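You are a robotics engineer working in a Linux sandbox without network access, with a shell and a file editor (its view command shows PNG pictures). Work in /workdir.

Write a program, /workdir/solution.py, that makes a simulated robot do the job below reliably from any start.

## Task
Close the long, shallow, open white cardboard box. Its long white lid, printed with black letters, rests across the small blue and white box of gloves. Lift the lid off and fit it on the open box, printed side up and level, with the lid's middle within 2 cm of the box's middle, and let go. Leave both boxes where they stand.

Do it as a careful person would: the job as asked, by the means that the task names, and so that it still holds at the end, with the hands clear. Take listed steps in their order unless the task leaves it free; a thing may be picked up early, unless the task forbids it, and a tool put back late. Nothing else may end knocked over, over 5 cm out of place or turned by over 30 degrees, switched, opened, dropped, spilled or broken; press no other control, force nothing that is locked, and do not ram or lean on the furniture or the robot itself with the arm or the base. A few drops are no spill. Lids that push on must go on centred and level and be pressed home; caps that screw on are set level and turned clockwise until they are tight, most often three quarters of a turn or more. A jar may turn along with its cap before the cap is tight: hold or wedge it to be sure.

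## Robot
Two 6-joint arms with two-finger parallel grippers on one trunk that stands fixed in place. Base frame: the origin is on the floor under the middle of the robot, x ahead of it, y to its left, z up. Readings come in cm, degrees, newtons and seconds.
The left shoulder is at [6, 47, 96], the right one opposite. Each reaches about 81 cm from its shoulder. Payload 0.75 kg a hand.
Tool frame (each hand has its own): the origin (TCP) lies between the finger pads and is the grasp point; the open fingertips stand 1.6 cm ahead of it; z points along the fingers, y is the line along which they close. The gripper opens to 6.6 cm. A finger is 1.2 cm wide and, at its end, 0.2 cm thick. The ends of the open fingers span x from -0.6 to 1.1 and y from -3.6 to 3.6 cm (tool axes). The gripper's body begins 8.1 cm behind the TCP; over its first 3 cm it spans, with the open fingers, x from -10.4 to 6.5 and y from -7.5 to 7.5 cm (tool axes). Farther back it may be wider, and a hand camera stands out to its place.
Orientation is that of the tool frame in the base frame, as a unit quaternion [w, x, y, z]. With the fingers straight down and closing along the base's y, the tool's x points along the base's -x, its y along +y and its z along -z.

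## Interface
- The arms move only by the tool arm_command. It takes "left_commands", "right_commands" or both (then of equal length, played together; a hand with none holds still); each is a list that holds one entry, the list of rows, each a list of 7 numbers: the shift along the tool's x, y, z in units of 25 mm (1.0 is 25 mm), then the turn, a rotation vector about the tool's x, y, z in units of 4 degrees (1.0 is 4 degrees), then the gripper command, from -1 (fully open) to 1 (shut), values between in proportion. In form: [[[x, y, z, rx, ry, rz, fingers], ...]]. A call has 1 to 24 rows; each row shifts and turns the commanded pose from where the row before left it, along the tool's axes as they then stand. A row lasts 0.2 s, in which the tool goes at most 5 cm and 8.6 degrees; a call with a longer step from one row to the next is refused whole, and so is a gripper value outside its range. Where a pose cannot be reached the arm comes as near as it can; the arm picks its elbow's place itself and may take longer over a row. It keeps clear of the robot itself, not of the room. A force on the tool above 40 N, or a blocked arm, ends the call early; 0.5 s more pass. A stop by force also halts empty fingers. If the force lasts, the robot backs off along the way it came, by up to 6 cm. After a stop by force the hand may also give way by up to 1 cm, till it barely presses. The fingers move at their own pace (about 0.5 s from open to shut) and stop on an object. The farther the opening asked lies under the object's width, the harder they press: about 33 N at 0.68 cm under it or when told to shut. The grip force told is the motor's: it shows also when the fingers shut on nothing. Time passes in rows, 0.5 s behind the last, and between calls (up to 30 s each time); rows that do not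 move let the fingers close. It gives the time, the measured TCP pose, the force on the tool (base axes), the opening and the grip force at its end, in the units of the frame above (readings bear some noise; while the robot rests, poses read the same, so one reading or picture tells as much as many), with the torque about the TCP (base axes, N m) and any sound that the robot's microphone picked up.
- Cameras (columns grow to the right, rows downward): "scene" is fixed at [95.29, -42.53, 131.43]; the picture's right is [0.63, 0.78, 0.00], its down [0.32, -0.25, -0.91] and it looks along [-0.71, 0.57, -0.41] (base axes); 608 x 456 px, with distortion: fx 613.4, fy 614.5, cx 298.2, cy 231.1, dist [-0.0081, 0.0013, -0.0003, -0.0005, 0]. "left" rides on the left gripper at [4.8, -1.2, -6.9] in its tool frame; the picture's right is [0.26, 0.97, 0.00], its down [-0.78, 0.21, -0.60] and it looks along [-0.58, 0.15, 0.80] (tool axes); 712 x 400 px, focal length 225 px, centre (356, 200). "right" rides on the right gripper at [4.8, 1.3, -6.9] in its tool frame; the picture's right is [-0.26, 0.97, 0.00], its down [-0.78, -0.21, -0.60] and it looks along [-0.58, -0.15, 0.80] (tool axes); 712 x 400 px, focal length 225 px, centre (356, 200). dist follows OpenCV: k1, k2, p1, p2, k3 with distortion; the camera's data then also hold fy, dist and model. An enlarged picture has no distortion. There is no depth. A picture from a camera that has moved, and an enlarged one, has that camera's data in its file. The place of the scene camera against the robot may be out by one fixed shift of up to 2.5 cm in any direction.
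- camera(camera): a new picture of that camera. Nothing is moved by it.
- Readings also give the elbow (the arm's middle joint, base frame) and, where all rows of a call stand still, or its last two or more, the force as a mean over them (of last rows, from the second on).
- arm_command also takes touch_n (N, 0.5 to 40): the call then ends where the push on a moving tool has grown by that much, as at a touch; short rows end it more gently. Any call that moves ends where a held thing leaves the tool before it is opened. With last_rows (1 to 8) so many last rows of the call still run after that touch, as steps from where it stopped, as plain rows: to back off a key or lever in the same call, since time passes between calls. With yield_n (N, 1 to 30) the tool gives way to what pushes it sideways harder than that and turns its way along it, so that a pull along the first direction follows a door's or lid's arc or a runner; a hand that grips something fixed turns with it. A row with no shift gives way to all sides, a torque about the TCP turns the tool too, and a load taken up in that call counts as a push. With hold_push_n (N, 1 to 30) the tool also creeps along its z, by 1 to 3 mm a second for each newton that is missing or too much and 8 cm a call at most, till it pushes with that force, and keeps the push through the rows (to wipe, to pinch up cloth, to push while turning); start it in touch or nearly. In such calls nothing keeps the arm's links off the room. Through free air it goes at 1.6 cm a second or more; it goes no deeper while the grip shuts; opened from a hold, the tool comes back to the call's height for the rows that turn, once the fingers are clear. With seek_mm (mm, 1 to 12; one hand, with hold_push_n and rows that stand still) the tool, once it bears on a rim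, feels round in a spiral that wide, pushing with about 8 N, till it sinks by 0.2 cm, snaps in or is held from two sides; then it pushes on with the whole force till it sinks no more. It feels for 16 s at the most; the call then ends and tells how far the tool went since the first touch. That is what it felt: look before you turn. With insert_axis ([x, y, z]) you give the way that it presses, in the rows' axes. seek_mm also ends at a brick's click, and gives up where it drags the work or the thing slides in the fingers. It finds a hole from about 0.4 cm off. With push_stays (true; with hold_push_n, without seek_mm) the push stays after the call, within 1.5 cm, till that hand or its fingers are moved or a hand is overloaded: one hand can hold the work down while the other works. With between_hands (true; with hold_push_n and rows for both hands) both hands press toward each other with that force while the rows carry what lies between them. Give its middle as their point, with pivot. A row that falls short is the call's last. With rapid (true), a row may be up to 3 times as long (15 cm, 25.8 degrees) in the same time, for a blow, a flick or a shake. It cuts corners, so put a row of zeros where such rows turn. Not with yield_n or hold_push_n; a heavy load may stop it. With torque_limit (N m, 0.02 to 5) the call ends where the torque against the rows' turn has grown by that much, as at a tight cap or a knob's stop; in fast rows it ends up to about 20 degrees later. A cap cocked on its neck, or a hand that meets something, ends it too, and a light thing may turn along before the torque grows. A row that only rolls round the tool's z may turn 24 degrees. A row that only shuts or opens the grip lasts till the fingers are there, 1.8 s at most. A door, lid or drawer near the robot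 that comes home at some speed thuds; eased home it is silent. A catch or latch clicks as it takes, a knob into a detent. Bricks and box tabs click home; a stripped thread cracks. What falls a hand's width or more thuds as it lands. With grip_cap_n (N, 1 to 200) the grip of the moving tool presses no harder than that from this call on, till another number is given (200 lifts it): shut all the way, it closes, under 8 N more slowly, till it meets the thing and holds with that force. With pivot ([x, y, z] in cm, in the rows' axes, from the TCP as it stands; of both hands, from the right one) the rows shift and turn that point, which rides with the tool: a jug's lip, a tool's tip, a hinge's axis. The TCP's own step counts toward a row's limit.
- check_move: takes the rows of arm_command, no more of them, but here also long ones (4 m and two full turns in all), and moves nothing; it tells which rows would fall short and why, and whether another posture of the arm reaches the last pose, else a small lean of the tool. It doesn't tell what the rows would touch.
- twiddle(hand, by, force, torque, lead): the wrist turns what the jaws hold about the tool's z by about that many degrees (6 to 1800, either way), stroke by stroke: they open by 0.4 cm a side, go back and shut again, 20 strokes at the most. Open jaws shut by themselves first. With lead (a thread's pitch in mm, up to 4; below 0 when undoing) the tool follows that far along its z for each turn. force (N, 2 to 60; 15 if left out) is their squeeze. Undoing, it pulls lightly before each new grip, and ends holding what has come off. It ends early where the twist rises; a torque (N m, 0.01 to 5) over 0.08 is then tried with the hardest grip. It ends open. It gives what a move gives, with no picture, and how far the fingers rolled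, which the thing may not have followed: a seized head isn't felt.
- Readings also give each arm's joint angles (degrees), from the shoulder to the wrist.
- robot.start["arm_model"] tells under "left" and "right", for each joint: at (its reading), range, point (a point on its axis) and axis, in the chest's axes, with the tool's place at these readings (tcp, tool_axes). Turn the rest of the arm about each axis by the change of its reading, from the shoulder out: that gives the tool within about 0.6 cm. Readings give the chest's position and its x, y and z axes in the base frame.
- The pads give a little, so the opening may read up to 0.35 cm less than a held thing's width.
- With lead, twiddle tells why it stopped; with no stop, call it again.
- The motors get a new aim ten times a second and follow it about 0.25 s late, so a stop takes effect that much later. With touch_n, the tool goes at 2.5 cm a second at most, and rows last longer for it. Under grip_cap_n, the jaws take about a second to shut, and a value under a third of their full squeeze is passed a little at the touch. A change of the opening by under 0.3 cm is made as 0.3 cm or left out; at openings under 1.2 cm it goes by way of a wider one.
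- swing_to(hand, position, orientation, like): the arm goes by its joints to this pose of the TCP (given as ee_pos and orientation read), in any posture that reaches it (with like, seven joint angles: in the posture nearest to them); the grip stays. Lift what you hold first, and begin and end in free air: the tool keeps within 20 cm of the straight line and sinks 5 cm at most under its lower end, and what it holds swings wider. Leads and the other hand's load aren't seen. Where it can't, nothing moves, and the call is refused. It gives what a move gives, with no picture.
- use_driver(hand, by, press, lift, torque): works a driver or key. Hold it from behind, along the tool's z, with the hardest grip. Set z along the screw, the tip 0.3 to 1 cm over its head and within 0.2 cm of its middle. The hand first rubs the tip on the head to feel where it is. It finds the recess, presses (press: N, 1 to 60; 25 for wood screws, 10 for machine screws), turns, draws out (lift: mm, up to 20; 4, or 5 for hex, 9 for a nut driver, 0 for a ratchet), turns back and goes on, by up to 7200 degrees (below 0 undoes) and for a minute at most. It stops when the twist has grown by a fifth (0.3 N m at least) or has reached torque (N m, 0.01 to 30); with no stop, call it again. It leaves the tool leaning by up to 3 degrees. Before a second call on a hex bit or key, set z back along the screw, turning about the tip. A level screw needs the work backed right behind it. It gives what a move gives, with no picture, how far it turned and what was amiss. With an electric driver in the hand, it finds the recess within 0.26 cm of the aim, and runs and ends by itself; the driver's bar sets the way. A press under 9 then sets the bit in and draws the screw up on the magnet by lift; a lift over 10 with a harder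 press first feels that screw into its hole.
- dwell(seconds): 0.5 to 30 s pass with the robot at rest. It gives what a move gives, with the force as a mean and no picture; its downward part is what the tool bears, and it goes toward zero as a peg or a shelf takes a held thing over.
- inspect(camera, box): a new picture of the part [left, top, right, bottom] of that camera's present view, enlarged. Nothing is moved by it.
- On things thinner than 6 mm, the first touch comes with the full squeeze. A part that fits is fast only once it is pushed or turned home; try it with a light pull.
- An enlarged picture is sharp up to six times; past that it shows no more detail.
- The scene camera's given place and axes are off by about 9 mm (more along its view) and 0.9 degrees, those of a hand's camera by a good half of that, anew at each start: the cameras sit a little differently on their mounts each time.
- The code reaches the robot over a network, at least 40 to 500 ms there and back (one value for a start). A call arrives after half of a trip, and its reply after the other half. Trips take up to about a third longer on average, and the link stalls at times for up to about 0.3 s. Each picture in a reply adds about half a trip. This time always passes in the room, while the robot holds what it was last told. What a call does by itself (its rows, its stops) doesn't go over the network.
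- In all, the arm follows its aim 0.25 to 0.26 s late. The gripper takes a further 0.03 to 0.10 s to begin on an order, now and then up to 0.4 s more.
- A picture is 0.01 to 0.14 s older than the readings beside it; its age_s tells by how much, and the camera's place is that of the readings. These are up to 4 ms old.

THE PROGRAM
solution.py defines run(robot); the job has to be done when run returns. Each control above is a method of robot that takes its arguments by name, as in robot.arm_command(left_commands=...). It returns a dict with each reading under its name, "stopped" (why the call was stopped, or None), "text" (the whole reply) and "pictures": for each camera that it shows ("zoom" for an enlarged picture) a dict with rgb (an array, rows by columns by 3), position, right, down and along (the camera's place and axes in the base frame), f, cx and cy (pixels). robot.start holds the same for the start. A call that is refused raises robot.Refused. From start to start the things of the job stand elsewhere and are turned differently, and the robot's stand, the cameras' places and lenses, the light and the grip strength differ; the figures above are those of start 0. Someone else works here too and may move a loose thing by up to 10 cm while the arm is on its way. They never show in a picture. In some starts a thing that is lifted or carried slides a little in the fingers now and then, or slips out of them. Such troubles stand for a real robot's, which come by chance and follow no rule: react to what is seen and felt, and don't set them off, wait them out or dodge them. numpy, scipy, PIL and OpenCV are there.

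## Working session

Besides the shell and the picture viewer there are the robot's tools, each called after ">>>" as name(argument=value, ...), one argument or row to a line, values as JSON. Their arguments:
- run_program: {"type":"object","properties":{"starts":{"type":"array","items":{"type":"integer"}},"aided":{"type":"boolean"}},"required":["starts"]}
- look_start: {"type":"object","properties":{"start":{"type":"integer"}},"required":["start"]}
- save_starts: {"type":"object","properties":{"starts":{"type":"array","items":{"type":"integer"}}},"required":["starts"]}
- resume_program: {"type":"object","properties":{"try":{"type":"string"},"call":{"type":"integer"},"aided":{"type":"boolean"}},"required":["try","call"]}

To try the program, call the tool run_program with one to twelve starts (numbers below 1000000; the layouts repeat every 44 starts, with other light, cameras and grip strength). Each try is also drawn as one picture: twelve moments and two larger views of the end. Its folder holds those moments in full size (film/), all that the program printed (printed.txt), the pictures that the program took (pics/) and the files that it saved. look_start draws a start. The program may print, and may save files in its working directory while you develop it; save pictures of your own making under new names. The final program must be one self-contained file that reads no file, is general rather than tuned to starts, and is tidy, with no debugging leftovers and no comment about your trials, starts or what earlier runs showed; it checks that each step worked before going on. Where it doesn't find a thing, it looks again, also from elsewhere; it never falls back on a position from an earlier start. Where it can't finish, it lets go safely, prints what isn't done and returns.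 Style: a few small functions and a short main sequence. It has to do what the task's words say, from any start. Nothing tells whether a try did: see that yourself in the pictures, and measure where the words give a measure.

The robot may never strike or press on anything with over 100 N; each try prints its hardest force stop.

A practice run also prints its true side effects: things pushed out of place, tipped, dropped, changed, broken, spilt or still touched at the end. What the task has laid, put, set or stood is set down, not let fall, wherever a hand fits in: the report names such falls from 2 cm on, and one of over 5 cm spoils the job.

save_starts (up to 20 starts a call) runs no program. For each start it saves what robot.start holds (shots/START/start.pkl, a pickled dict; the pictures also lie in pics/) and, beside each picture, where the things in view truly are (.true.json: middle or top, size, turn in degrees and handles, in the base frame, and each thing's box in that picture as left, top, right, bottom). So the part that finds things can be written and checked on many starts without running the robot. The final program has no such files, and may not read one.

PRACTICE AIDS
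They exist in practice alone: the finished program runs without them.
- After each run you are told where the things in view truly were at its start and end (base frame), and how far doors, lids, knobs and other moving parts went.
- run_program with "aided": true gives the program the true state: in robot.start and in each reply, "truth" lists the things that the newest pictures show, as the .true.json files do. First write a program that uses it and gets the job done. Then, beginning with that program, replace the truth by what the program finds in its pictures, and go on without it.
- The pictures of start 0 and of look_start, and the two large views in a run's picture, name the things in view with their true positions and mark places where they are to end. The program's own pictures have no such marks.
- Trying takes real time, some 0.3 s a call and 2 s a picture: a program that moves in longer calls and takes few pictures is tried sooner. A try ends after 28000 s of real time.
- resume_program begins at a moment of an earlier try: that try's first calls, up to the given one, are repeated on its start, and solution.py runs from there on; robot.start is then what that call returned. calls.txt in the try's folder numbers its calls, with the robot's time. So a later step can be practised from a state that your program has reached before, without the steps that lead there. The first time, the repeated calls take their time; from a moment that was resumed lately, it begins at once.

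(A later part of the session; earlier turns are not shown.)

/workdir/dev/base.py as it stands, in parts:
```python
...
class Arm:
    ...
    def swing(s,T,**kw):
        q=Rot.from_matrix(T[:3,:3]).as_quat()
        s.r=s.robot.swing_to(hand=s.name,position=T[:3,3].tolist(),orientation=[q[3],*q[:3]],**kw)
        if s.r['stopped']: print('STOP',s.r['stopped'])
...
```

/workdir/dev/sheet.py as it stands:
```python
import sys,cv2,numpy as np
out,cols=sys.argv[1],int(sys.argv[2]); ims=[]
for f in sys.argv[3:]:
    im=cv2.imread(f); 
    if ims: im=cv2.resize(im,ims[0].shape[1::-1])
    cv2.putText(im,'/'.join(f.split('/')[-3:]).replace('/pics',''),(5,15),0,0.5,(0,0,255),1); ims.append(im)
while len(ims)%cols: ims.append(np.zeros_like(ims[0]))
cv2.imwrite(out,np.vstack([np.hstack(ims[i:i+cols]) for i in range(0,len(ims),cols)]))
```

View /workdir/pics/a.png

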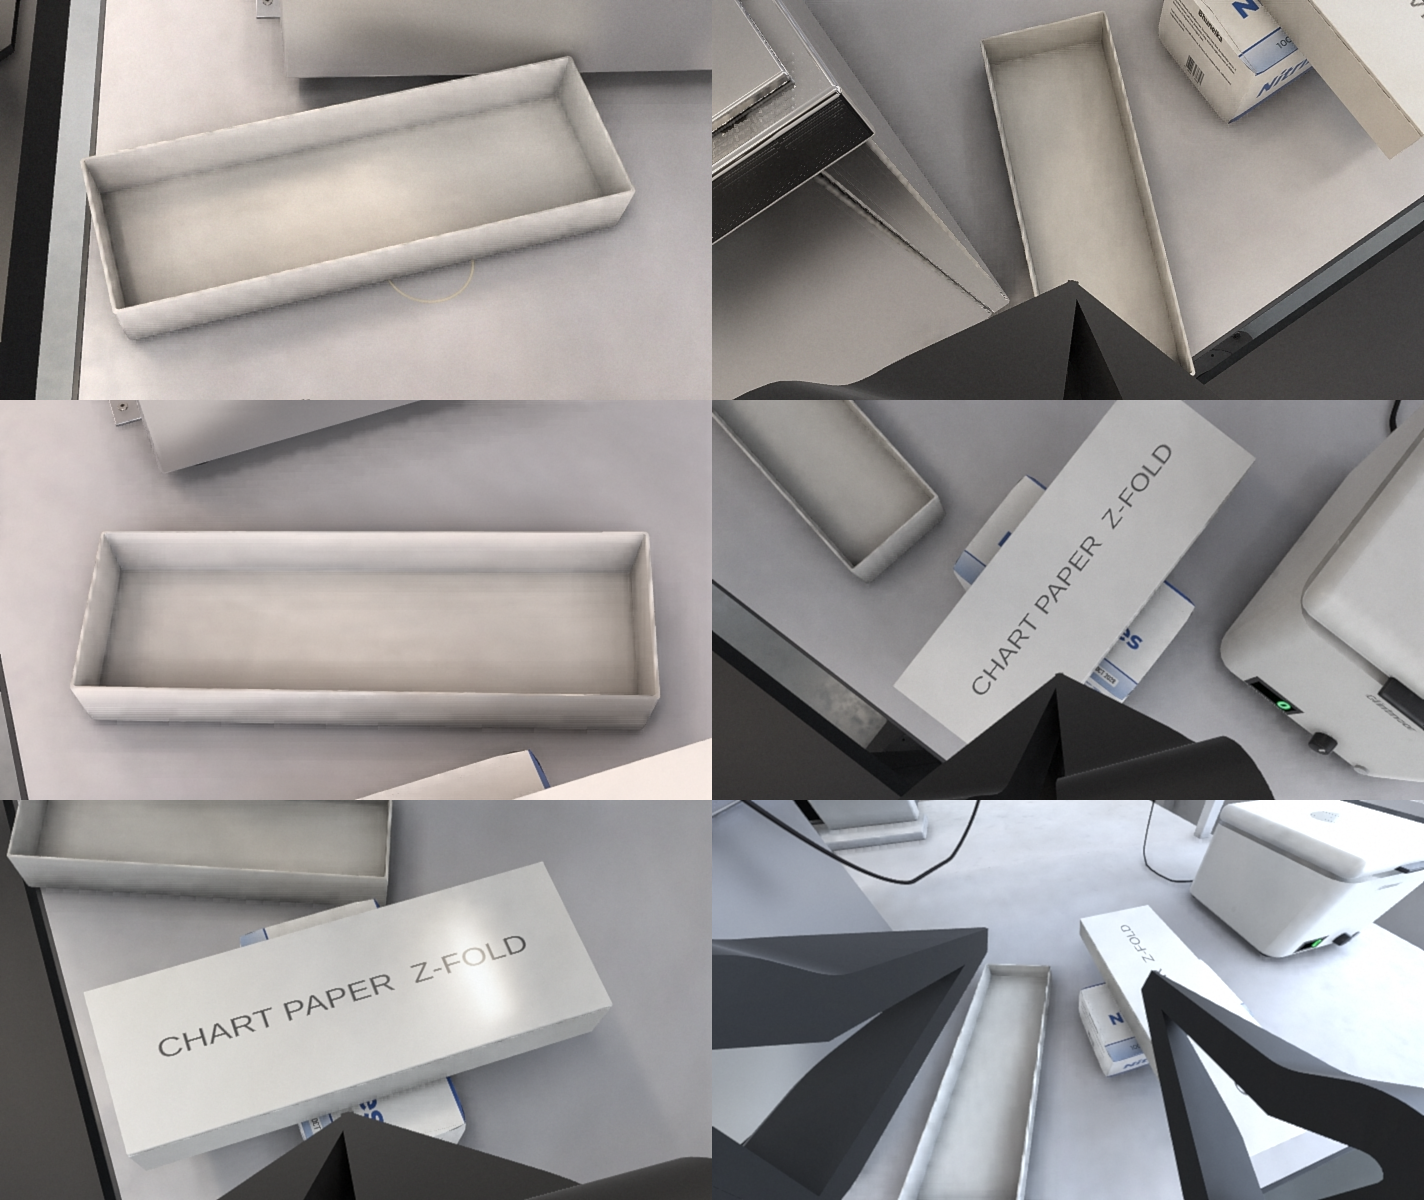

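```bash
cd /workdir; cat > dev/vis.py <<'E'
import itertools
import cv2
import numpy as np
from scipy.ndimage import gaussian_filter1d, map_coordinates
from scipy.spatial.transform import Rotation as Rot

LID = np.array([35.8, 13.0, 3.3])
BOX = np.array([35.0, 12.2, 3.2])
CARD = 0.2
BENCH_Z = 90.0
GLOVES = np.array([12.2, 21.5, 6.6])
rng = np.random.default_rng(0)
inv = np.linalg.inv


def frame(position=(0, 0, 0), rotvec=(0, 0, 0)):
    """4x4 poses from positions (cm) and rotation vectors (degrees); both may be batches."""
    position, rotvec = np.broadcast_arrays(np.asarray(position, float), np.asarray(rotvec, float))
    pose = np.tile(np.eye(4), position.shape[:-1] + (1, 1))
    pose[..., :3, :3] = Rot.from_rotvec(rotvec.reshape(-1, 3).copy(), degrees=True).as_matrix().reshape(pose[..., :3, :3].shape)
    pose[..., :3, 3] = position
    return pose


def from_axes(position, x, y, z):
    pose = frame(position)
    pose[:3, :3] = Rot.from_matrix(np.c_[x, y, z]).as_matrix()
    return pose


def apply(pose, points):
    return np.asarray(points, float) @ np.swapaxes(pose[..., :3, :3], -1, -2) + (pose[..., None, :3, 3] if np.ndim(points) > 1 else pose[..., :3, 3])


def unit(v):
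    return v / (np.linalg.norm(v, axis=-1, keepdims=True) + 1e-9)


def outline(length, width, z):
    """The four sides of a level rectangle, anticlockwise seen from above."""
    corners = np.array([[1, 1], [-1, 1], [-1, -1], [1, -1]]) * [length / 2, width / 2]
    corners = np.c_[corners, np.full(4, z)]
    return np.stack([corners, np.roll(corners, -1, 0)], 1)


def carton_edges(size, eye):
    """Edges of the lid or box (origin: middle of its top) seen from eye: (start, end, sign).
    sign +1: the picture is brighter to the left of the edge; 0: either side."""
    top, foot = outline(*size[:2], 0), outline(*size[:2], -size[2])
    facing = np.cross(top[:, 1] - top[:, 0], eye - top[:, 0])[:, 2] < 0
    above = eye[2] > 1
    edges = [(*e, int(above)) for e, f in zip(top, facing) if f or eye[2] > 0]
    edges += [(*e, int(size is BOX)) for e in foot[facing]]
    edges += [(top[i, 0], foot[i, 0], 0) for i in range(4) if facing[i] or facing[i - 1]]
    if size is BOX:
        edges += [(*e, -1) for e in outline(*size[:2] - 2 * CARD, 0)]
    return edges


class View:
    def __init__(self, picture):
        self.grey = picture["rgb"].astype(np.float32).mean(2)
        self.dark = 0.5 * np.percentile(self.grey, 85)
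        self.f, self.centre = picture["f"], np.array([picture["cx"], picture["cy"]]) - 0.5
        self.pose = from_axes(picture["position"], picture["right"], picture["down"], picture["along"])

    def project(self, pose, points):
        p = apply(inv(self.pose) @ pose, points)
        return p[..., :2] / np.maximum(p[..., 2:], 0.5) * self.f + self.centre


def sample(image, uv, outside=0.0):
    flat = uv.reshape(-1, uv.shape[-2], 2).astype(np.float32)
    parts = [cv2.remap(image, flat[i:i + 30000], None, cv2.INTER_LINEAR, borderValue=outside) for i in range(0, len(flat), 30000)]
    return np.concatenate(parts).reshape(uv.shape[:-1] + image.shape[2:])


def rough_poses(view, size, poses, keep=8):
    """Let the given poses climb to where the top's outline lies on edges; return the best distinct ones."""
    gy, gx = np.gradient(cv2.GaussianBlur(view.grey, (0, 0), 1.0))
    field = np.dstack([gx * gx - gy * gy, 2 * gx * gy]) / (gx * gx + gy * gy + 3.0)[..., None]
    field[cv2.dilate(view.grey, np.ones((5, 5))) < view.dark] = 0
    corners = outline(*size[:2], 0)[:, 0]
    scale = view.f / np.linalg.norm(poses[:, :3, 3].mean(0) - view.pose[:3, 3])

    def rate(poses, blurred):
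        a = view.project(poses, corners)
        step = np.roll(a, -1, -2) - a
        seen = sample(blurred, a[..., None, :] + step[..., None, :] * np.linspace(0.04, 0.96, 12)[:, None]).mean(-2)
        dx, dy = np.moveaxis(unit(step), -1, 0)
        return np.sqrt(np.maximum(seen[..., 0] * (dy * dy - dx * dx) - seen[..., 1] * 2 * dx * dy, 0)) @ [1.5, 1, 1.5, 1]

    for cm, count in ((1.2, 300), (0.8, 200), (0.6, 150), (0.4, 100), (0.3, 100), (0.2, 100)):
        blurred = cv2.GaussianBlur(field, (0, 0), cm * scale)
        poses = poses[np.argsort(-rate(poses, blurred))[:count]]
        for _ in range(2):
            noise = rng.normal(size=(len(poses), 20, 6)) * cm * (np.arange(20) > 0)[:, None]
            tries = poses[:, None] @ frame(0.5 * noise[..., :3], noise[..., 3:] * [2, 1.5, 1.5])
            poses = tries[np.arange(len(poses)), rate(tries, blurred).argmax(1)]
    best = []
    for pose in poses[np.argsort(-rate(poses, blurred))]:
        if all(np.linalg.norm(pose[:3, 3] - other[:3, 3]) > 1.5 for other in best):
            best.append(pose)
    return best[:keep]


def hidden(points, eye, pose, size):
    """Which points lie behind the carton at pose, seen from eye."""
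    p, e = apply(inv(pose), points), apply(inv(pose), eye)
    low, high = size * [-0.5, -0.5, -1] - 0.3, size * [0.5, 0.5, 0] + 0.3
    t = np.stack([low - p, high - p]) / (e - p + 1e-9)
    return np.maximum(t.min(0).max(1), 0) < t.max(0).min(1)


def edge_profiles(view, edges, pose, reach, cover=None):
    """Cut the edges into short pieces and read the picture's slope across each of them.
    Returns the edge strength at each offset (px), its signed slope, and each piece's px per unit change of pose."""
    pieces, signs = [], []
    for a, b, sign in edges:
        cuts = np.linspace(a, b, int(np.linalg.norm(b - a) / 3) + 2)
        pieces += list(zip(cuts[:-1], cuts[1:]))
        signs += [sign] * (len(cuts) - 1)
    pieces, signs = np.array(pieces), np.array(signs)
    middle = pieces.mean(1)
    a, b = view.project(pose, pieces[:, 0]), view.project(pose, pieces[:, 1])
    left = unit(b - a)[:, ::-1] * [1, -1]
    offsets = np.arange(-reach - 2, reach + 2.1, 0.5)
    line = a[:, None] + (b - a)[:, None] * np.linspace(0.08, 0.92, 20)[:, None]
    strip = sample(view.grey, line[:, None] + offsets[:, None, None] * left[:, None, None], np.nan)
    profile = strip.mean(2)
    slope = 2 * gaussian_filter1d(profile, 1.5, order=1, mode="nearest")
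    near = np.abs(offsets) <= 4
    usable = (strip[:, near].max(1).min(1) > view.dark) & (np.linalg.norm(b - a, axis=1) > 5)
    if cover is not None:
        usable &= ~hidden(apply(pose, middle), view.pose[:3, 3], cover, LID)
    size = np.nan_to_num(np.abs(slope))
    peak = (size >= np.roll(size, 1, 1)) & (size > np.roll(size, -1, 1))
    strength = peak * size ** 2 / (size ** 2 + 4.0) * np.where(slope * signs[:, None] < 0, 0.2, 1)
    bend = np.roll(size, 1, 1) + np.roll(size, -1, 1) - 2 * size
    place = offsets + 0.25 * (np.roll(size, 1, 1) - np.roll(size, -1, 1)) / np.minimum(bend, -1e-6) * peak
    moved = view.project(pose @ frame(0.01 * np.eye(6)[:, :3], 0.01 * np.eye(6)[:, 3:]), middle)
    jacobian = ((moved - view.project(pose, middle)) * left).sum(2).T / 0.01
    return place[usable], strength[usable], jacobian[usable], usable.mean()


def fit(view, edges_from, pose, reaches=(12, 6, 3, 2), spread=(2, 2, 2, 5, 5, 5), cover=None):
    """Move pose until the model's edges lie on the picture's; returns it, the share of edges that match, and that is in view."""
    prior = np.diag(1 / np.square(spread))
    for reach in reaches:
        edges = edges_from(apply(inv(pose), view.pose[:3, 3]))
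        place, strength, jacobian, in_view = edge_profiles(view, edges, pose, reach, cover)
        if len(place) < 6:
            return pose, 0.0, in_view
        rows = np.arange(len(place))
        grid = np.arange(-reach, reach + 0.1, 0.5)
        change = np.zeros((1, 6))
        if reach > 3:
            for width in reach * np.array([0.3, 0.2, 0.15, 0.1, 0.07]):
                table = (strength[:, None] * np.exp(-0.5 * ((place[:, None] - grid[:, None]) / max(width * 0.7, 0.7)) ** 2)).max(2)
                root = np.linalg.cholesky(inv(jacobian.T @ jacobian / len(place) / (0.6 * width) ** 2 + prior * (0.3 * reach / width) ** 2))
                tries = change[:, None] + rng.normal(size=(len(change), 3000 // len(change), 6)) @ root.T
                index = np.clip(np.rint(2 * (tries @ jacobian.T + reach)), 0, len(grid) - 1).astype(int)
                merit = table[rows, index].sum(2) - 0.3 * (tries @ prior * tries).sum(2)
                change = tries.reshape(-1, 6)[np.argsort(-merit.ravel())[:30]]
        change = change[0]
        for _ in range(4):
            miss = place - (jacobian @ change)[:, None]
            match = strength * np.exp(-0.5 * (miss / 1.2) ** 2)
            weight, goal = match.max(1), place[rows, match.argmax(1)]
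            change = np.linalg.solve(jacobian.T * weight @ jacobian + prior, jacobian.T @ (weight * goal))
        pose = pose @ frame(change[:3], change[3:])
    return pose, weight.mean(), in_view


def levelled(view, pose):
    """The turn about the camera that makes the pose level."""
    up = pose[:3, 2]
    axis = np.cross(up, [0, 0, 1])
    eye = view.pose[:3, 3]
    return frame(eye, unit(axis) * np.degrees(np.arccos(np.clip(up[2], -1, 1)))) @ frame(-eye)


def search(view, size, height, n=40000):
    """Look for a level carton whose top is at this height anywhere on the bench."""
    eye = view.pose[:3, 3]
    places = rng.uniform([25, -32, height], [75, 42, height], (n, 3))
    poses = frame(places, rng.uniform(-90, 90, (n, 1)) * [0, 0, 1])
    poses = frame(eye, rng.normal(size=(n, 3)) * [2.5, 2.5, 0]) @ frame(-eye) @ poses
    found = []
    for pose in rough_poses(view, size, poses):
        pose, match, in_view = fit(view, lambda e: carton_edges(size, e), pose, (6, 3, 2))
        level = levelled(view, pose) @ pose
        found.append((match, in_view, level[2, 3] - height, np.degrees(np.arccos(pose[2, 2])), pose, level))
    return found
E
cat > dev/tv.py <<'E'
import sys,pickle,glob,time
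exec(open('/workdir/dev/vis.py').read())
np.set_printoptions(precision=2,suppress=True,linewidth=200)
def tpose(t): return frame(np.array(t['centre'])+[0,0,t['size'][2]/2],[0,0,t['yaw']])
def draw(im,view,size,pose,col):
    for a,b,s in carton_edges(size,apply(inv(pose),view.pose[:3,3])):
        P=apply(inv(view.pose)@pose,np.linspace(a,b,20)); ok=P[:,2]>1
        if ok.sum()>1:
            p=view.project(pose,np.linspace(a,b,20)[ok]); cv2.line(im,tuple((p[0]*16).astype(int)),tuple((p[-1]*16).astype(int)),col,1,cv2.LINE_AA,4)
def yaw(T): return np.degrees(np.arctan2(T[1,0],T[0,0]))
if __name__=='__main__':
  for f in sorted(sum([glob.glob(a) for a in sys.argv[1:]],[])):
    d=pickle.load(open(f,'rb')); v=View(d['pic']); im=d['pic']['rgb'][:,:,::-1].copy()
    for n,size,h,col in (('chart paper box lid',LID,99.9,(0,0,255)),('chart paper box',BOX,93.2,(0,200,0))):
        t=next((t for t in d['truth'] if t['name']==n),None)
        t0=time.time(); F=search(v,size,h); dt=time.time()-t0
        F=sorted([x for x in F if abs(x[2])<2.5 and x[3]<10],key=lambda x:-x[0]*min(x[1],0.8))
        o=f'{f[5:-4]} {n[-3:]} {dt:.1f}s '
        if F and t:
            m,iv,dz,tl,pose,lv=F[0]; T=tpose(t); draw(im,v,size,pose,col)
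            o+=f'm{m:.2f} v{iv:.2f} tilt{tl:.1f} err{lv[:3,3]-T[:3,3]} {(yaw(lv)-yaw(T)+90)%180-90:.1f} '
            o+=' next '+str([f'{x[0]:.2f}/{x[1]:.1f}' for x in F[1:] if np.linalg.norm(x[4][:3,3]-pose[:3,3])>1][:2])
        print(o)
    cv2.imwrite(f[:-4]+'_d.png',im)
E
python3 dev/tv.py 'runs/006_*/r1.pkl' 'runs/007_*/rb.pkl'
```

```text
006_start0/r1 lid 0.3s m0.95 v0.96 tilt0.4 err[-0.33 -0.35 -0.71] 0.2  next []
006_start0/r1 box 0.3s m0.59 v0.85 tilt1.1 err[-1.38  0.24 -1.26] -1.3  next ['0.51/1.0', '0.51/1.0']
006_start18/r1 lid 0.2s m0.97 v0.54 tilt6.8 err[ 3.36 -1.42 -0.05] 0.9  next ['0.54/0.9']
006_start18/r1 box 0.3s m0.68 v0.85 tilt2.7 err[ 0.96  2.53 -1.24] -1.4  next ['0.67/1.0', '0.65/0.9']
006_start25/r1 lid 0.3s m0.91 v1.00 tilt1.7 err[ 0.56 -0.58 -0.49] -1.7  next ['0.61/0.8', '0.45/0.9']
006_start25/r1 box 0.3s m0.51 v0.96 tilt3.5 err[ 2.78 -1.64  2.37] -2.1  next ['0.47/0.9', '0.44/0.9']
006_start28/r1 lid 0.3s m0.96 v0.93 tilt1.7 err[-0.78  0.4  -0.42] 1.0  next []
006_start28/r1 box 0.3s m0.67 v1.00 tilt1.8 err[-1.27  0.84 -0.2 ] 0.9  next ['0.59/1.0']
006_start4/r1 lid 0.3s m0.93 v0.88 tilt2.6 err[ 0.65  0.41 -0.16] -0.3  next ['0.85/0.9']
006_start4/r1 box 0.3s m0.56 v1.00 tilt2.7 err[ 0.86  0.62 -0.32] -0.5  next ['0.47/0.9', '0.44/1.0']
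006_start9/r1 lid 0.3s m0.96 v0.80 tilt0.4 err[ 0.28 -0.37 -1.03] -0.6  next ['0.52/0.9']
006_start9/r1 box 0.3s m0.52 v0.79 tilt0.7 err[ 0.93 -0.16 -1.18] -1.2  next ['0.44/0.9', '0.44/0.9']
007_start1/rb lid 0.3s m0.66 v0.78 tilt4.6 err[-8.7  27.68  0.54] 7.2  next []
007_start1/rb box 0.3s m0.48 v1.00 tilt2.6 err[0.33 0.71 1.17] -3.1  next []
007_start13/rb lid 0.3s m0.61 v1.00 tilt6.7 err[-1.29 24.08 -0.49] -13.2  next []
007_start13/rb box 0.3s m0.67 v1.00 tilt3.0 err[-1.62  1.16 -1.22] 3.6  next ['0.60/1.0', '0.56/1.0']
007_start18/rb lid 0.3s 
007_start18/rb box 0.3s m0.80 v0.75 tilt7.2 err[-5.4   0.24 -0.99] -1.4  next ['0.74/0.8', '0.78/0.8']
007_start4/rb lid 0.3s 
007_start4/rb box 0.3s m0.64 v0.98 tilt3.2 err[ 0.67  1.   -0.31] -0.3  next ['0.58/1.0', '0.58/1.0']
```

```bash
cd /workdir; python3 dev/tv.py 'runs/007_*/?bz.pkl' 'runs/007_*/rlz.pkl' | grep -v 'bz lid' | grep -v 'lz box';  python3 dev/sheet.py pics/a.png 2 runs/007_start{1,13}/rbz_d.png runs/007_start4/{lbz,rlz}_d.png
```

```text
007_start1/lbz box 0.3s m0.90 v0.90 tilt4.1 err[-0.53  0.64  0.33] 0.4  next ['0.58/0.9']
007_start1/rbz box 0.3s m0.76 v1.00 tilt2.1 err[ 1.7   0.33 -1.12] -2.5  next ['0.49/1.0', '0.39/1.0']
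007_start1/rlz lid 0.3s m0.96 v0.96 tilt1.4 err[ 0.31 -0.34 -0.04] -2.9  next ['0.74/0.9', '0.70/0.9']
007_start13/lbz box 0.3s m0.83 v0.71 tilt2.3 err[ 1.3  -0.56  0.11] -0.7  next ['0.57/0.9', '0.61/0.7']
007_start13/rbz box 0.3s m0.70 v0.94 tilt3.2 err[-1.5   1.45 -0.89] 3.7  next ['0.32/0.9']
007_start13/rlz lid 0.3s m0.95 v1.00 tilt2.9 err[-1.28  1.3  -1.15] 3.3  next ['0.70/0.8', '0.52/1.0']
007_start18/lbz box 0.3s m0.80 v1.00 tilt1.4 err[-0.18 -0.19 -2.41] 1.9  next ['0.56/0.9', '0.54/0.9']
007_start18/rbz box 0.3s m0.88 v0.79 tilt2.1 err[ 0.71  0.38 -1.91] -1.4  next ['0.65/0.9', '0.55/1.0']
007_start18/rlz lid 0.3s m0.91 v0.68 tilt2.7 err[ 1.11 -2.19 -1.34] -1.8  next ['0.73/0.7']
007_start4/lbz box 0.3s m0.90 v0.74 tilt3.2 err[-0.88  0.2  -0.53] -0.7  next ['0.80/0.7', '0.77/0.7']
007_start4/rbz box 0.4s m0.77 v1.00 tilt3.3 err[ 0.78  0.96 -0.23] -0.3  next ['0.45/0.8', '0.46/0.8']
007_start4/rlz lid 0.3s m0.96 v1.00 tilt2.6 err[ 0.78  0.48 -0.13] -0.7  next ['0.83/0.7', '0.82/0.7']
```

View /workdir/pics/a.png

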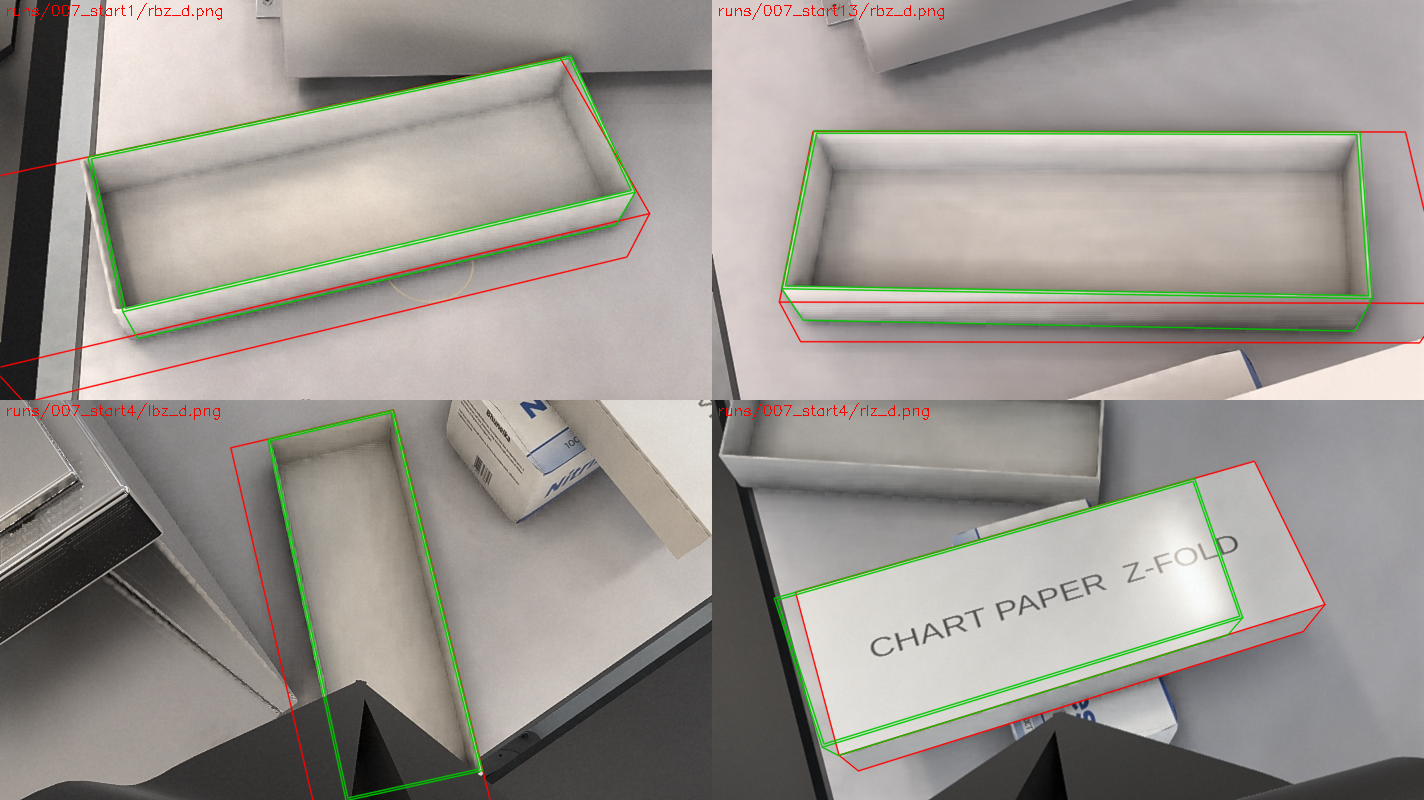

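```bash
cd /workdir; cat > /tmp/a.py <<'E'
import pickle,cv2,numpy as np
ims=[]
for h,g in (('left',-1),('right',-1)):
    im=pickle.load(open(f'runs/007_start1/f_{h}_{g}.pkl','rb'))['pic']['rgb'][100:330,180:540,::-1]
    im=(255*(im/255.)**0.55).astype(np.uint8)
    ims.append(cv2.resize(im,None,fx=2.2,fy=2.2,interpolation=cv2.INTER_CUBIC))
cv2.imwrite('pics/a.png',np.hstack(ims))
E
python3 /tmp/a.py
```

```text
(no output)
```

View /workdir/pics/a.png

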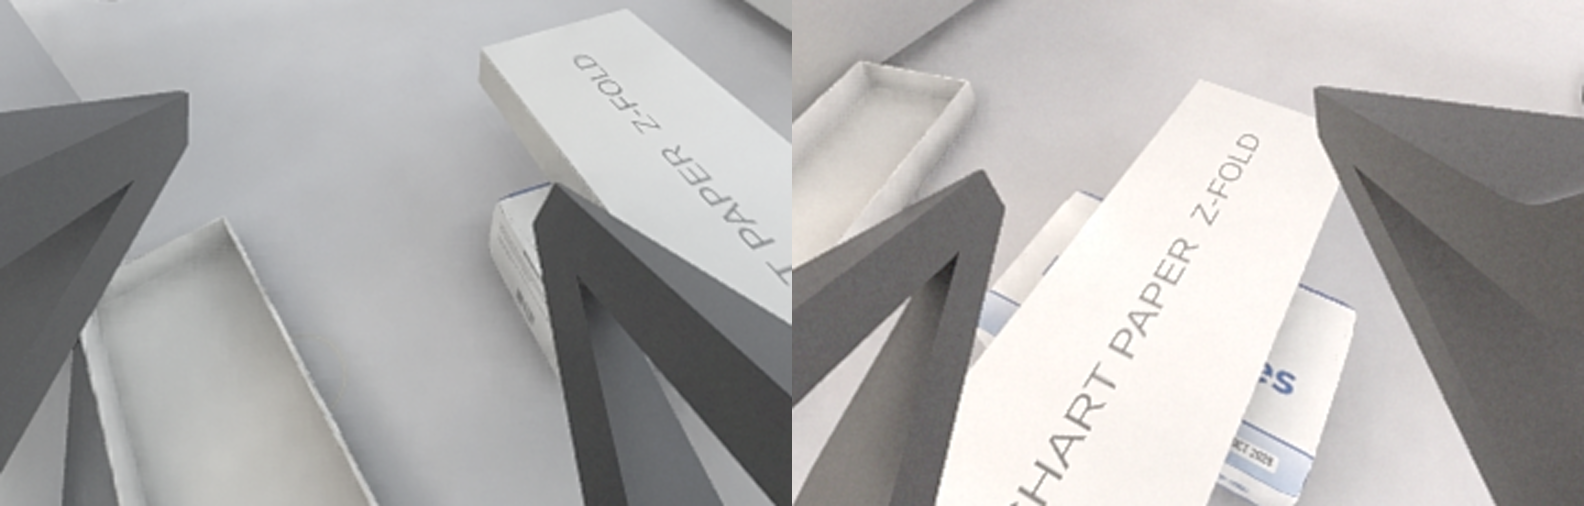

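```bash
cd /workdir; cat > dev/fing.py <<'E'
import pickle,glob
exec(open('/workdir/dev/vis.py').read())
from scipy.optimize import least_squares
np.set_printoptions(precision=3,suppress=True,linewidth=200)
def mount(h):
    s=1 if h=='left' else -1
    return from_axes([4.78,-1.24*s,-6.88],[0.256*s,0.967,0],[-0.781,0.207*s,-0.593],[-0.575,0.152*s,0.802])
def model(p,w):
    a,b,k,m,n,th=p; E=[]
    for s in (1,-1):
        y=s*w/2
        E+=[((a+3*m,y+s*(th+3*n),-1.4),(a,y+s*th,1.6)),((a,y,1.6),(-b,y,1.6)),((-b,y,1.6),(-b-4*k,y,-2.4))]
    return np.array(E)
data=[]
for s in (1,4,13,18):
    for h in ('left','right'):
        data.append((h,[(pickle.load(open(f'runs/007_start{s}/f_{h}_{g}.pkl','rb'))['pic'],w) for g,w in ((-1,6.6),(0,3.3))]))
for s in range(32):
    st=pickle.load(open(f'shots/{s}/start.pkl','rb'))
    for h in ('left','right'): data.append((h,[(st['pictures'][h],6.6)]))
def contour(pic):
    g=pic['rgb'].astype(np.float32).mean(2); thr=0.55*np.percentile(g,85)
    g4=cv2.resize(g,None,fx=3,fy=3,interpolation=cv2.INTER_CUBIC)
    m=(g4<thr).astype(np.uint8); e=m-cv2.erode(m,np.ones((3,3)))
    return cv2.distanceTransform(1-m,cv2.DIST_L2,5)/3-cv2.distanceTransform(m,cv2.DIST_L2,5)/3
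def proj(h,d,P):
    q=apply(inv(mount(h)@frame(d[:3],d[3:])),P); return q[...,:2]/q[...,2:]*225.2+[356,200]
def pts(p,w):
    E=model(p,w); return (E[:,:1]+(E[:,1:]-E[:,:1])*np.linspace(.15,.85,6)[:,None]).reshape(-1,3)
D=[(h,[(contour(p),w) for p,w in l]) for h,l in data]
def res(p,d,item):
    h,l=item; r=[]
    for sd,w in l:
        uv=proj(h,d,pts(p,w))*3-0.5; r.append(map_coordinates(sd,uv.T[::-1],order=1,mode='nearest'))
    return np.r_[np.concatenate(r),d/[.6,.6,.6,.3,.3,.3]]
p=np.array([0.6,0.6,0.15,0.15,0.4,0.15]); ds=np.zeros((len(D),6))
for it in range(4):
    cost=[]
    for i,item in enumerate(D):
        best=min((least_squares(lambda d:res(p,d,item),np.r_[x0,0,0,0],loss='soft_l1',diff_step=None,x_scale=0.1,method='trf',jac='3-point',max_nfev=25) for x0 in ([ds[i][:3]]+([rng.normal(size=3)*.5 for _ in range(3)] if it<2 else []))),key=lambda r:r.cost)
        ds[i]=best.x; cost.append(best.cost/len(item[1]))
    cost=np.array(cost); good=np.where(cost<np.percentile(cost,50))[0]
    r=least_squares(lambda x:np.concatenate([res(x[:6],x[6:].reshape(-1,6)[j],D[i]) for j,i in enumerate(good)]),np.r_[p,ds[good].ravel()],loss='soft_l1',max_nfev=8)
    p=r.x[:6]; ds[good]=r.x[6:].reshape(-1,6)
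    tt=np.array([mount(D[i][0])[:3,:3]@ds[i][:3] for i in good])
    print(p,np.percentile(cost,[10,50,80]),'mean',tt.mean(0),'sd',tt.std(0),'rot sd',ds[good,3:].std(0),flush=True)
print(np.c_[ds[:8],cost[:8]])
E
time python3 dev/fing.py
```

```text
[0.611 0.414 0.184 0.186 0.455 0.044] [13.54  19.191 27.768] mean [-0.284  0.073 -0.129] sd [0.384 0.261 0.453] rot sd [0.254 0.724 0.36 ]
[0.605 0.414 0.183 0.19  0.451 0.046] [ 6.075 10.933 22.053] mean [-0.26   0.078 -0.118] sd [0.385 0.268 0.452] rot sd [0.055 0.787 0.395]
[0.601 0.412 0.182 0.197 0.435 0.06 ] [ 6.105 10.825 22.125] mean [-0.255  0.077 -0.118] sd [0.384 0.266 0.452] rot sd [0.06  0.774 0.399]
[0.601 0.411 0.182 0.198 0.433 0.063] [ 5.831 10.627 22.408] mean [-0.252  0.077 -0.12 ] sd [0.384 0.264 0.451] rot sd [0.06  0.769 0.4  ]
[[ 0.255 -0.097  0.743  0.015 -0.224 -0.477 15.851]
 [ 0.44   0.25  -0.048  0.241  0.963  0.188 18.337]
 [ 0.071  0.077  0.678  0.03  -0.192 -0.992 10.2  ]
 [-0.2    0.653  0.447  0.076  0.998  0.187 14.449]
 [ 0.062  0.44   0.638  0.1   -0.971 -0.768 15.871]
 [-0.166  0.575 -0.599  0.259  0.726  0.472 14.099]
 [ 0.214 -0.011 -0.305  0.114 -0.179 -0.228 16.603]
 [ 0.043  0.286 -0.899  0.088  0.198  0.12  13.443]]
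real	1m1.655s
user	1m3.606s
sys	0m0.762s
```

```bash
cd /workdir; python3 - <<'E'
s=open('dev/fing.py').read()
s=s.replace("a,b,k,m,n,th=p; E=[]","a0,b0,k,m,n,th,dx,ys,dw=p; E=[]").replace("y=s*w/2","y=s*(w/2+dw); a=a0+s*dx; b=b0-s*dx").replace("(-b-4*k,y,-2.4)","(-b-4*k,y+s*4*ys,-2.4)")
s=s.replace("p=np.array([0.6,0.6,0.15,0.15,0.4,0.15])","p=np.array([0.85,0.2,0.18,0.19,0.43,0.08,0,0,0])").replace("x[:6],x[6:]","x[:9],x[9:]").replace("p=r.x[:6]; ds[good]=r.x[6:]","p=r.x[:9]; ds[good]=r.x[9:]").replace("max_nfev=8","max_nfev=15")
open('dev/fing.py','w').write(s)
E
time python3 dev/fing.py
```

```text
[0.725 0.333 0.31  0.187 0.469 0.119 0.006 0.068 0.204] [ 6.64  10.634 22.694] mean [ 0.09   0.005 -0.64 ] sd [0.462 0.222 0.483] rot sd [0.112 0.313 0.293]
[0.726 0.331 0.322 0.189 0.465 0.122 0.006 0.075 0.199] [ 2.306  5.279 21.427] mean [ 0.081  0.014 -0.622] sd [0.464 0.238 0.496] rot sd [0.071 0.131 0.287]
[0.727 0.331 0.324 0.189 0.463 0.124 0.006 0.076 0.198] [ 1.967  4.87  21.294] mean [ 0.094  0.008 -0.616] sd [0.478 0.247 0.494] rot sd [0.067 0.095 0.303]
[0.729 0.326 0.326 0.19  0.46  0.126 0.005 0.077 0.197] [ 1.983  4.871 20.729] mean [ 0.065  0.023 -0.592] sd [0.471 0.232 0.493] rot sd [0.066 0.093 0.288]
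[[ 0.246 -0.149  0.078 -0.016  0.103 -0.396 28.623]
 [ 0.644  0.188 -0.745  0.001 -0.028 -0.041 16.414]
 [ 0.057  0.026  0.036 -0.019  0.075 -0.918 24.853]
 [-0.048  0.671 -0.265  0.026 -0.001 -0.145 18.27 ]
 [-0.081  0.414 -0.036 -0.047 -0.043 -0.609 20.741]
 [-0.02   0.532 -1.336 -0.    -0.104  0.194 19.421]
 [ 0.186 -0.078 -1.04   0.     0.198 -0.171 21.141]
 [ 0.065  0.265 -1.716 -0.004 -0.027  0.047 18.253]]
real	1m34.533s
user	1m40.166s
sys	0m0.723s
```

```bash
cd /workdir; python3 - <<'E'
s=open('dev/fing.py').read()
s=s.replace("good=np.where(cost<np.percentile(cost,50))[0]","good=np.where((cost<np.percentile(cost,45))|(np.arange(len(D))<8))[0]")
s=s.replace("p=np.array([0.85,0.2,0.18,0.19,0.43,0.08,0,0,0])","p=np.array([0.75,0.3,0.32,0.19,0.46,0.12,0,0.07,0])").replace("range(4):\n    cost","range(3):\n    cost")
s=s.replace("    r=least_squares(lambda x:","    r=least_squares(lambda x:").replace("max_nfev=15","max_nfev=25")
open('dev/fing.py','w').write(s)
E
time python3 dev/fing.py
```

```text
[ 0.725  0.273  0.351  0.191  0.453  0.147 -0.005  0.091  0.003] [ 4.958  6.821 18.717] mean [-0.152  0.047 -0.043] sd [0.423 0.218 0.446] rot sd [0.129 0.138 0.309]
[ 0.73   0.264  0.353  0.192  0.454  0.147 -0.004  0.092  0.002] [ 1.842  3.501 16.275] mean [-0.135  0.048 -0.03 ] sd [0.358 0.205 0.42 ] rot sd [0.076 0.099 0.279]
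[ 0.73   0.263  0.354  0.192  0.453  0.147 -0.004  0.092  0.002] [ 1.812  3.501 16.395] mean [-0.128  0.034 -0.027] sd [0.368 0.218 0.416] rot sd [0.089 0.107 0.283]
[[ 0.244 -0.251  0.618 -0.203  0.036 -0.266  7.175]
 [ 0.586  0.103 -0.159  0.092  0.035 -0.013  3.604]
 [ 0.048 -0.069  0.586 -0.03   0.1   -0.759  4.222]
 [-0.065  0.519  0.339 -0.008  0.063 -0.003  2.307]
 [-0.007  0.308  0.517 -0.011 -0.387 -0.478  7.215]
 [ 0.012  0.43  -0.704  0.162 -0.34   0.303  5.197]
 [ 0.184 -0.164 -0.431 -0.023  0.166 -0.008  3.324]
 [ 0.028  0.141 -1.021 -0.033  0.108  0.055  2.495]]
real	1m35.509s
user	1m40.401s
sys	0m0.664s
```

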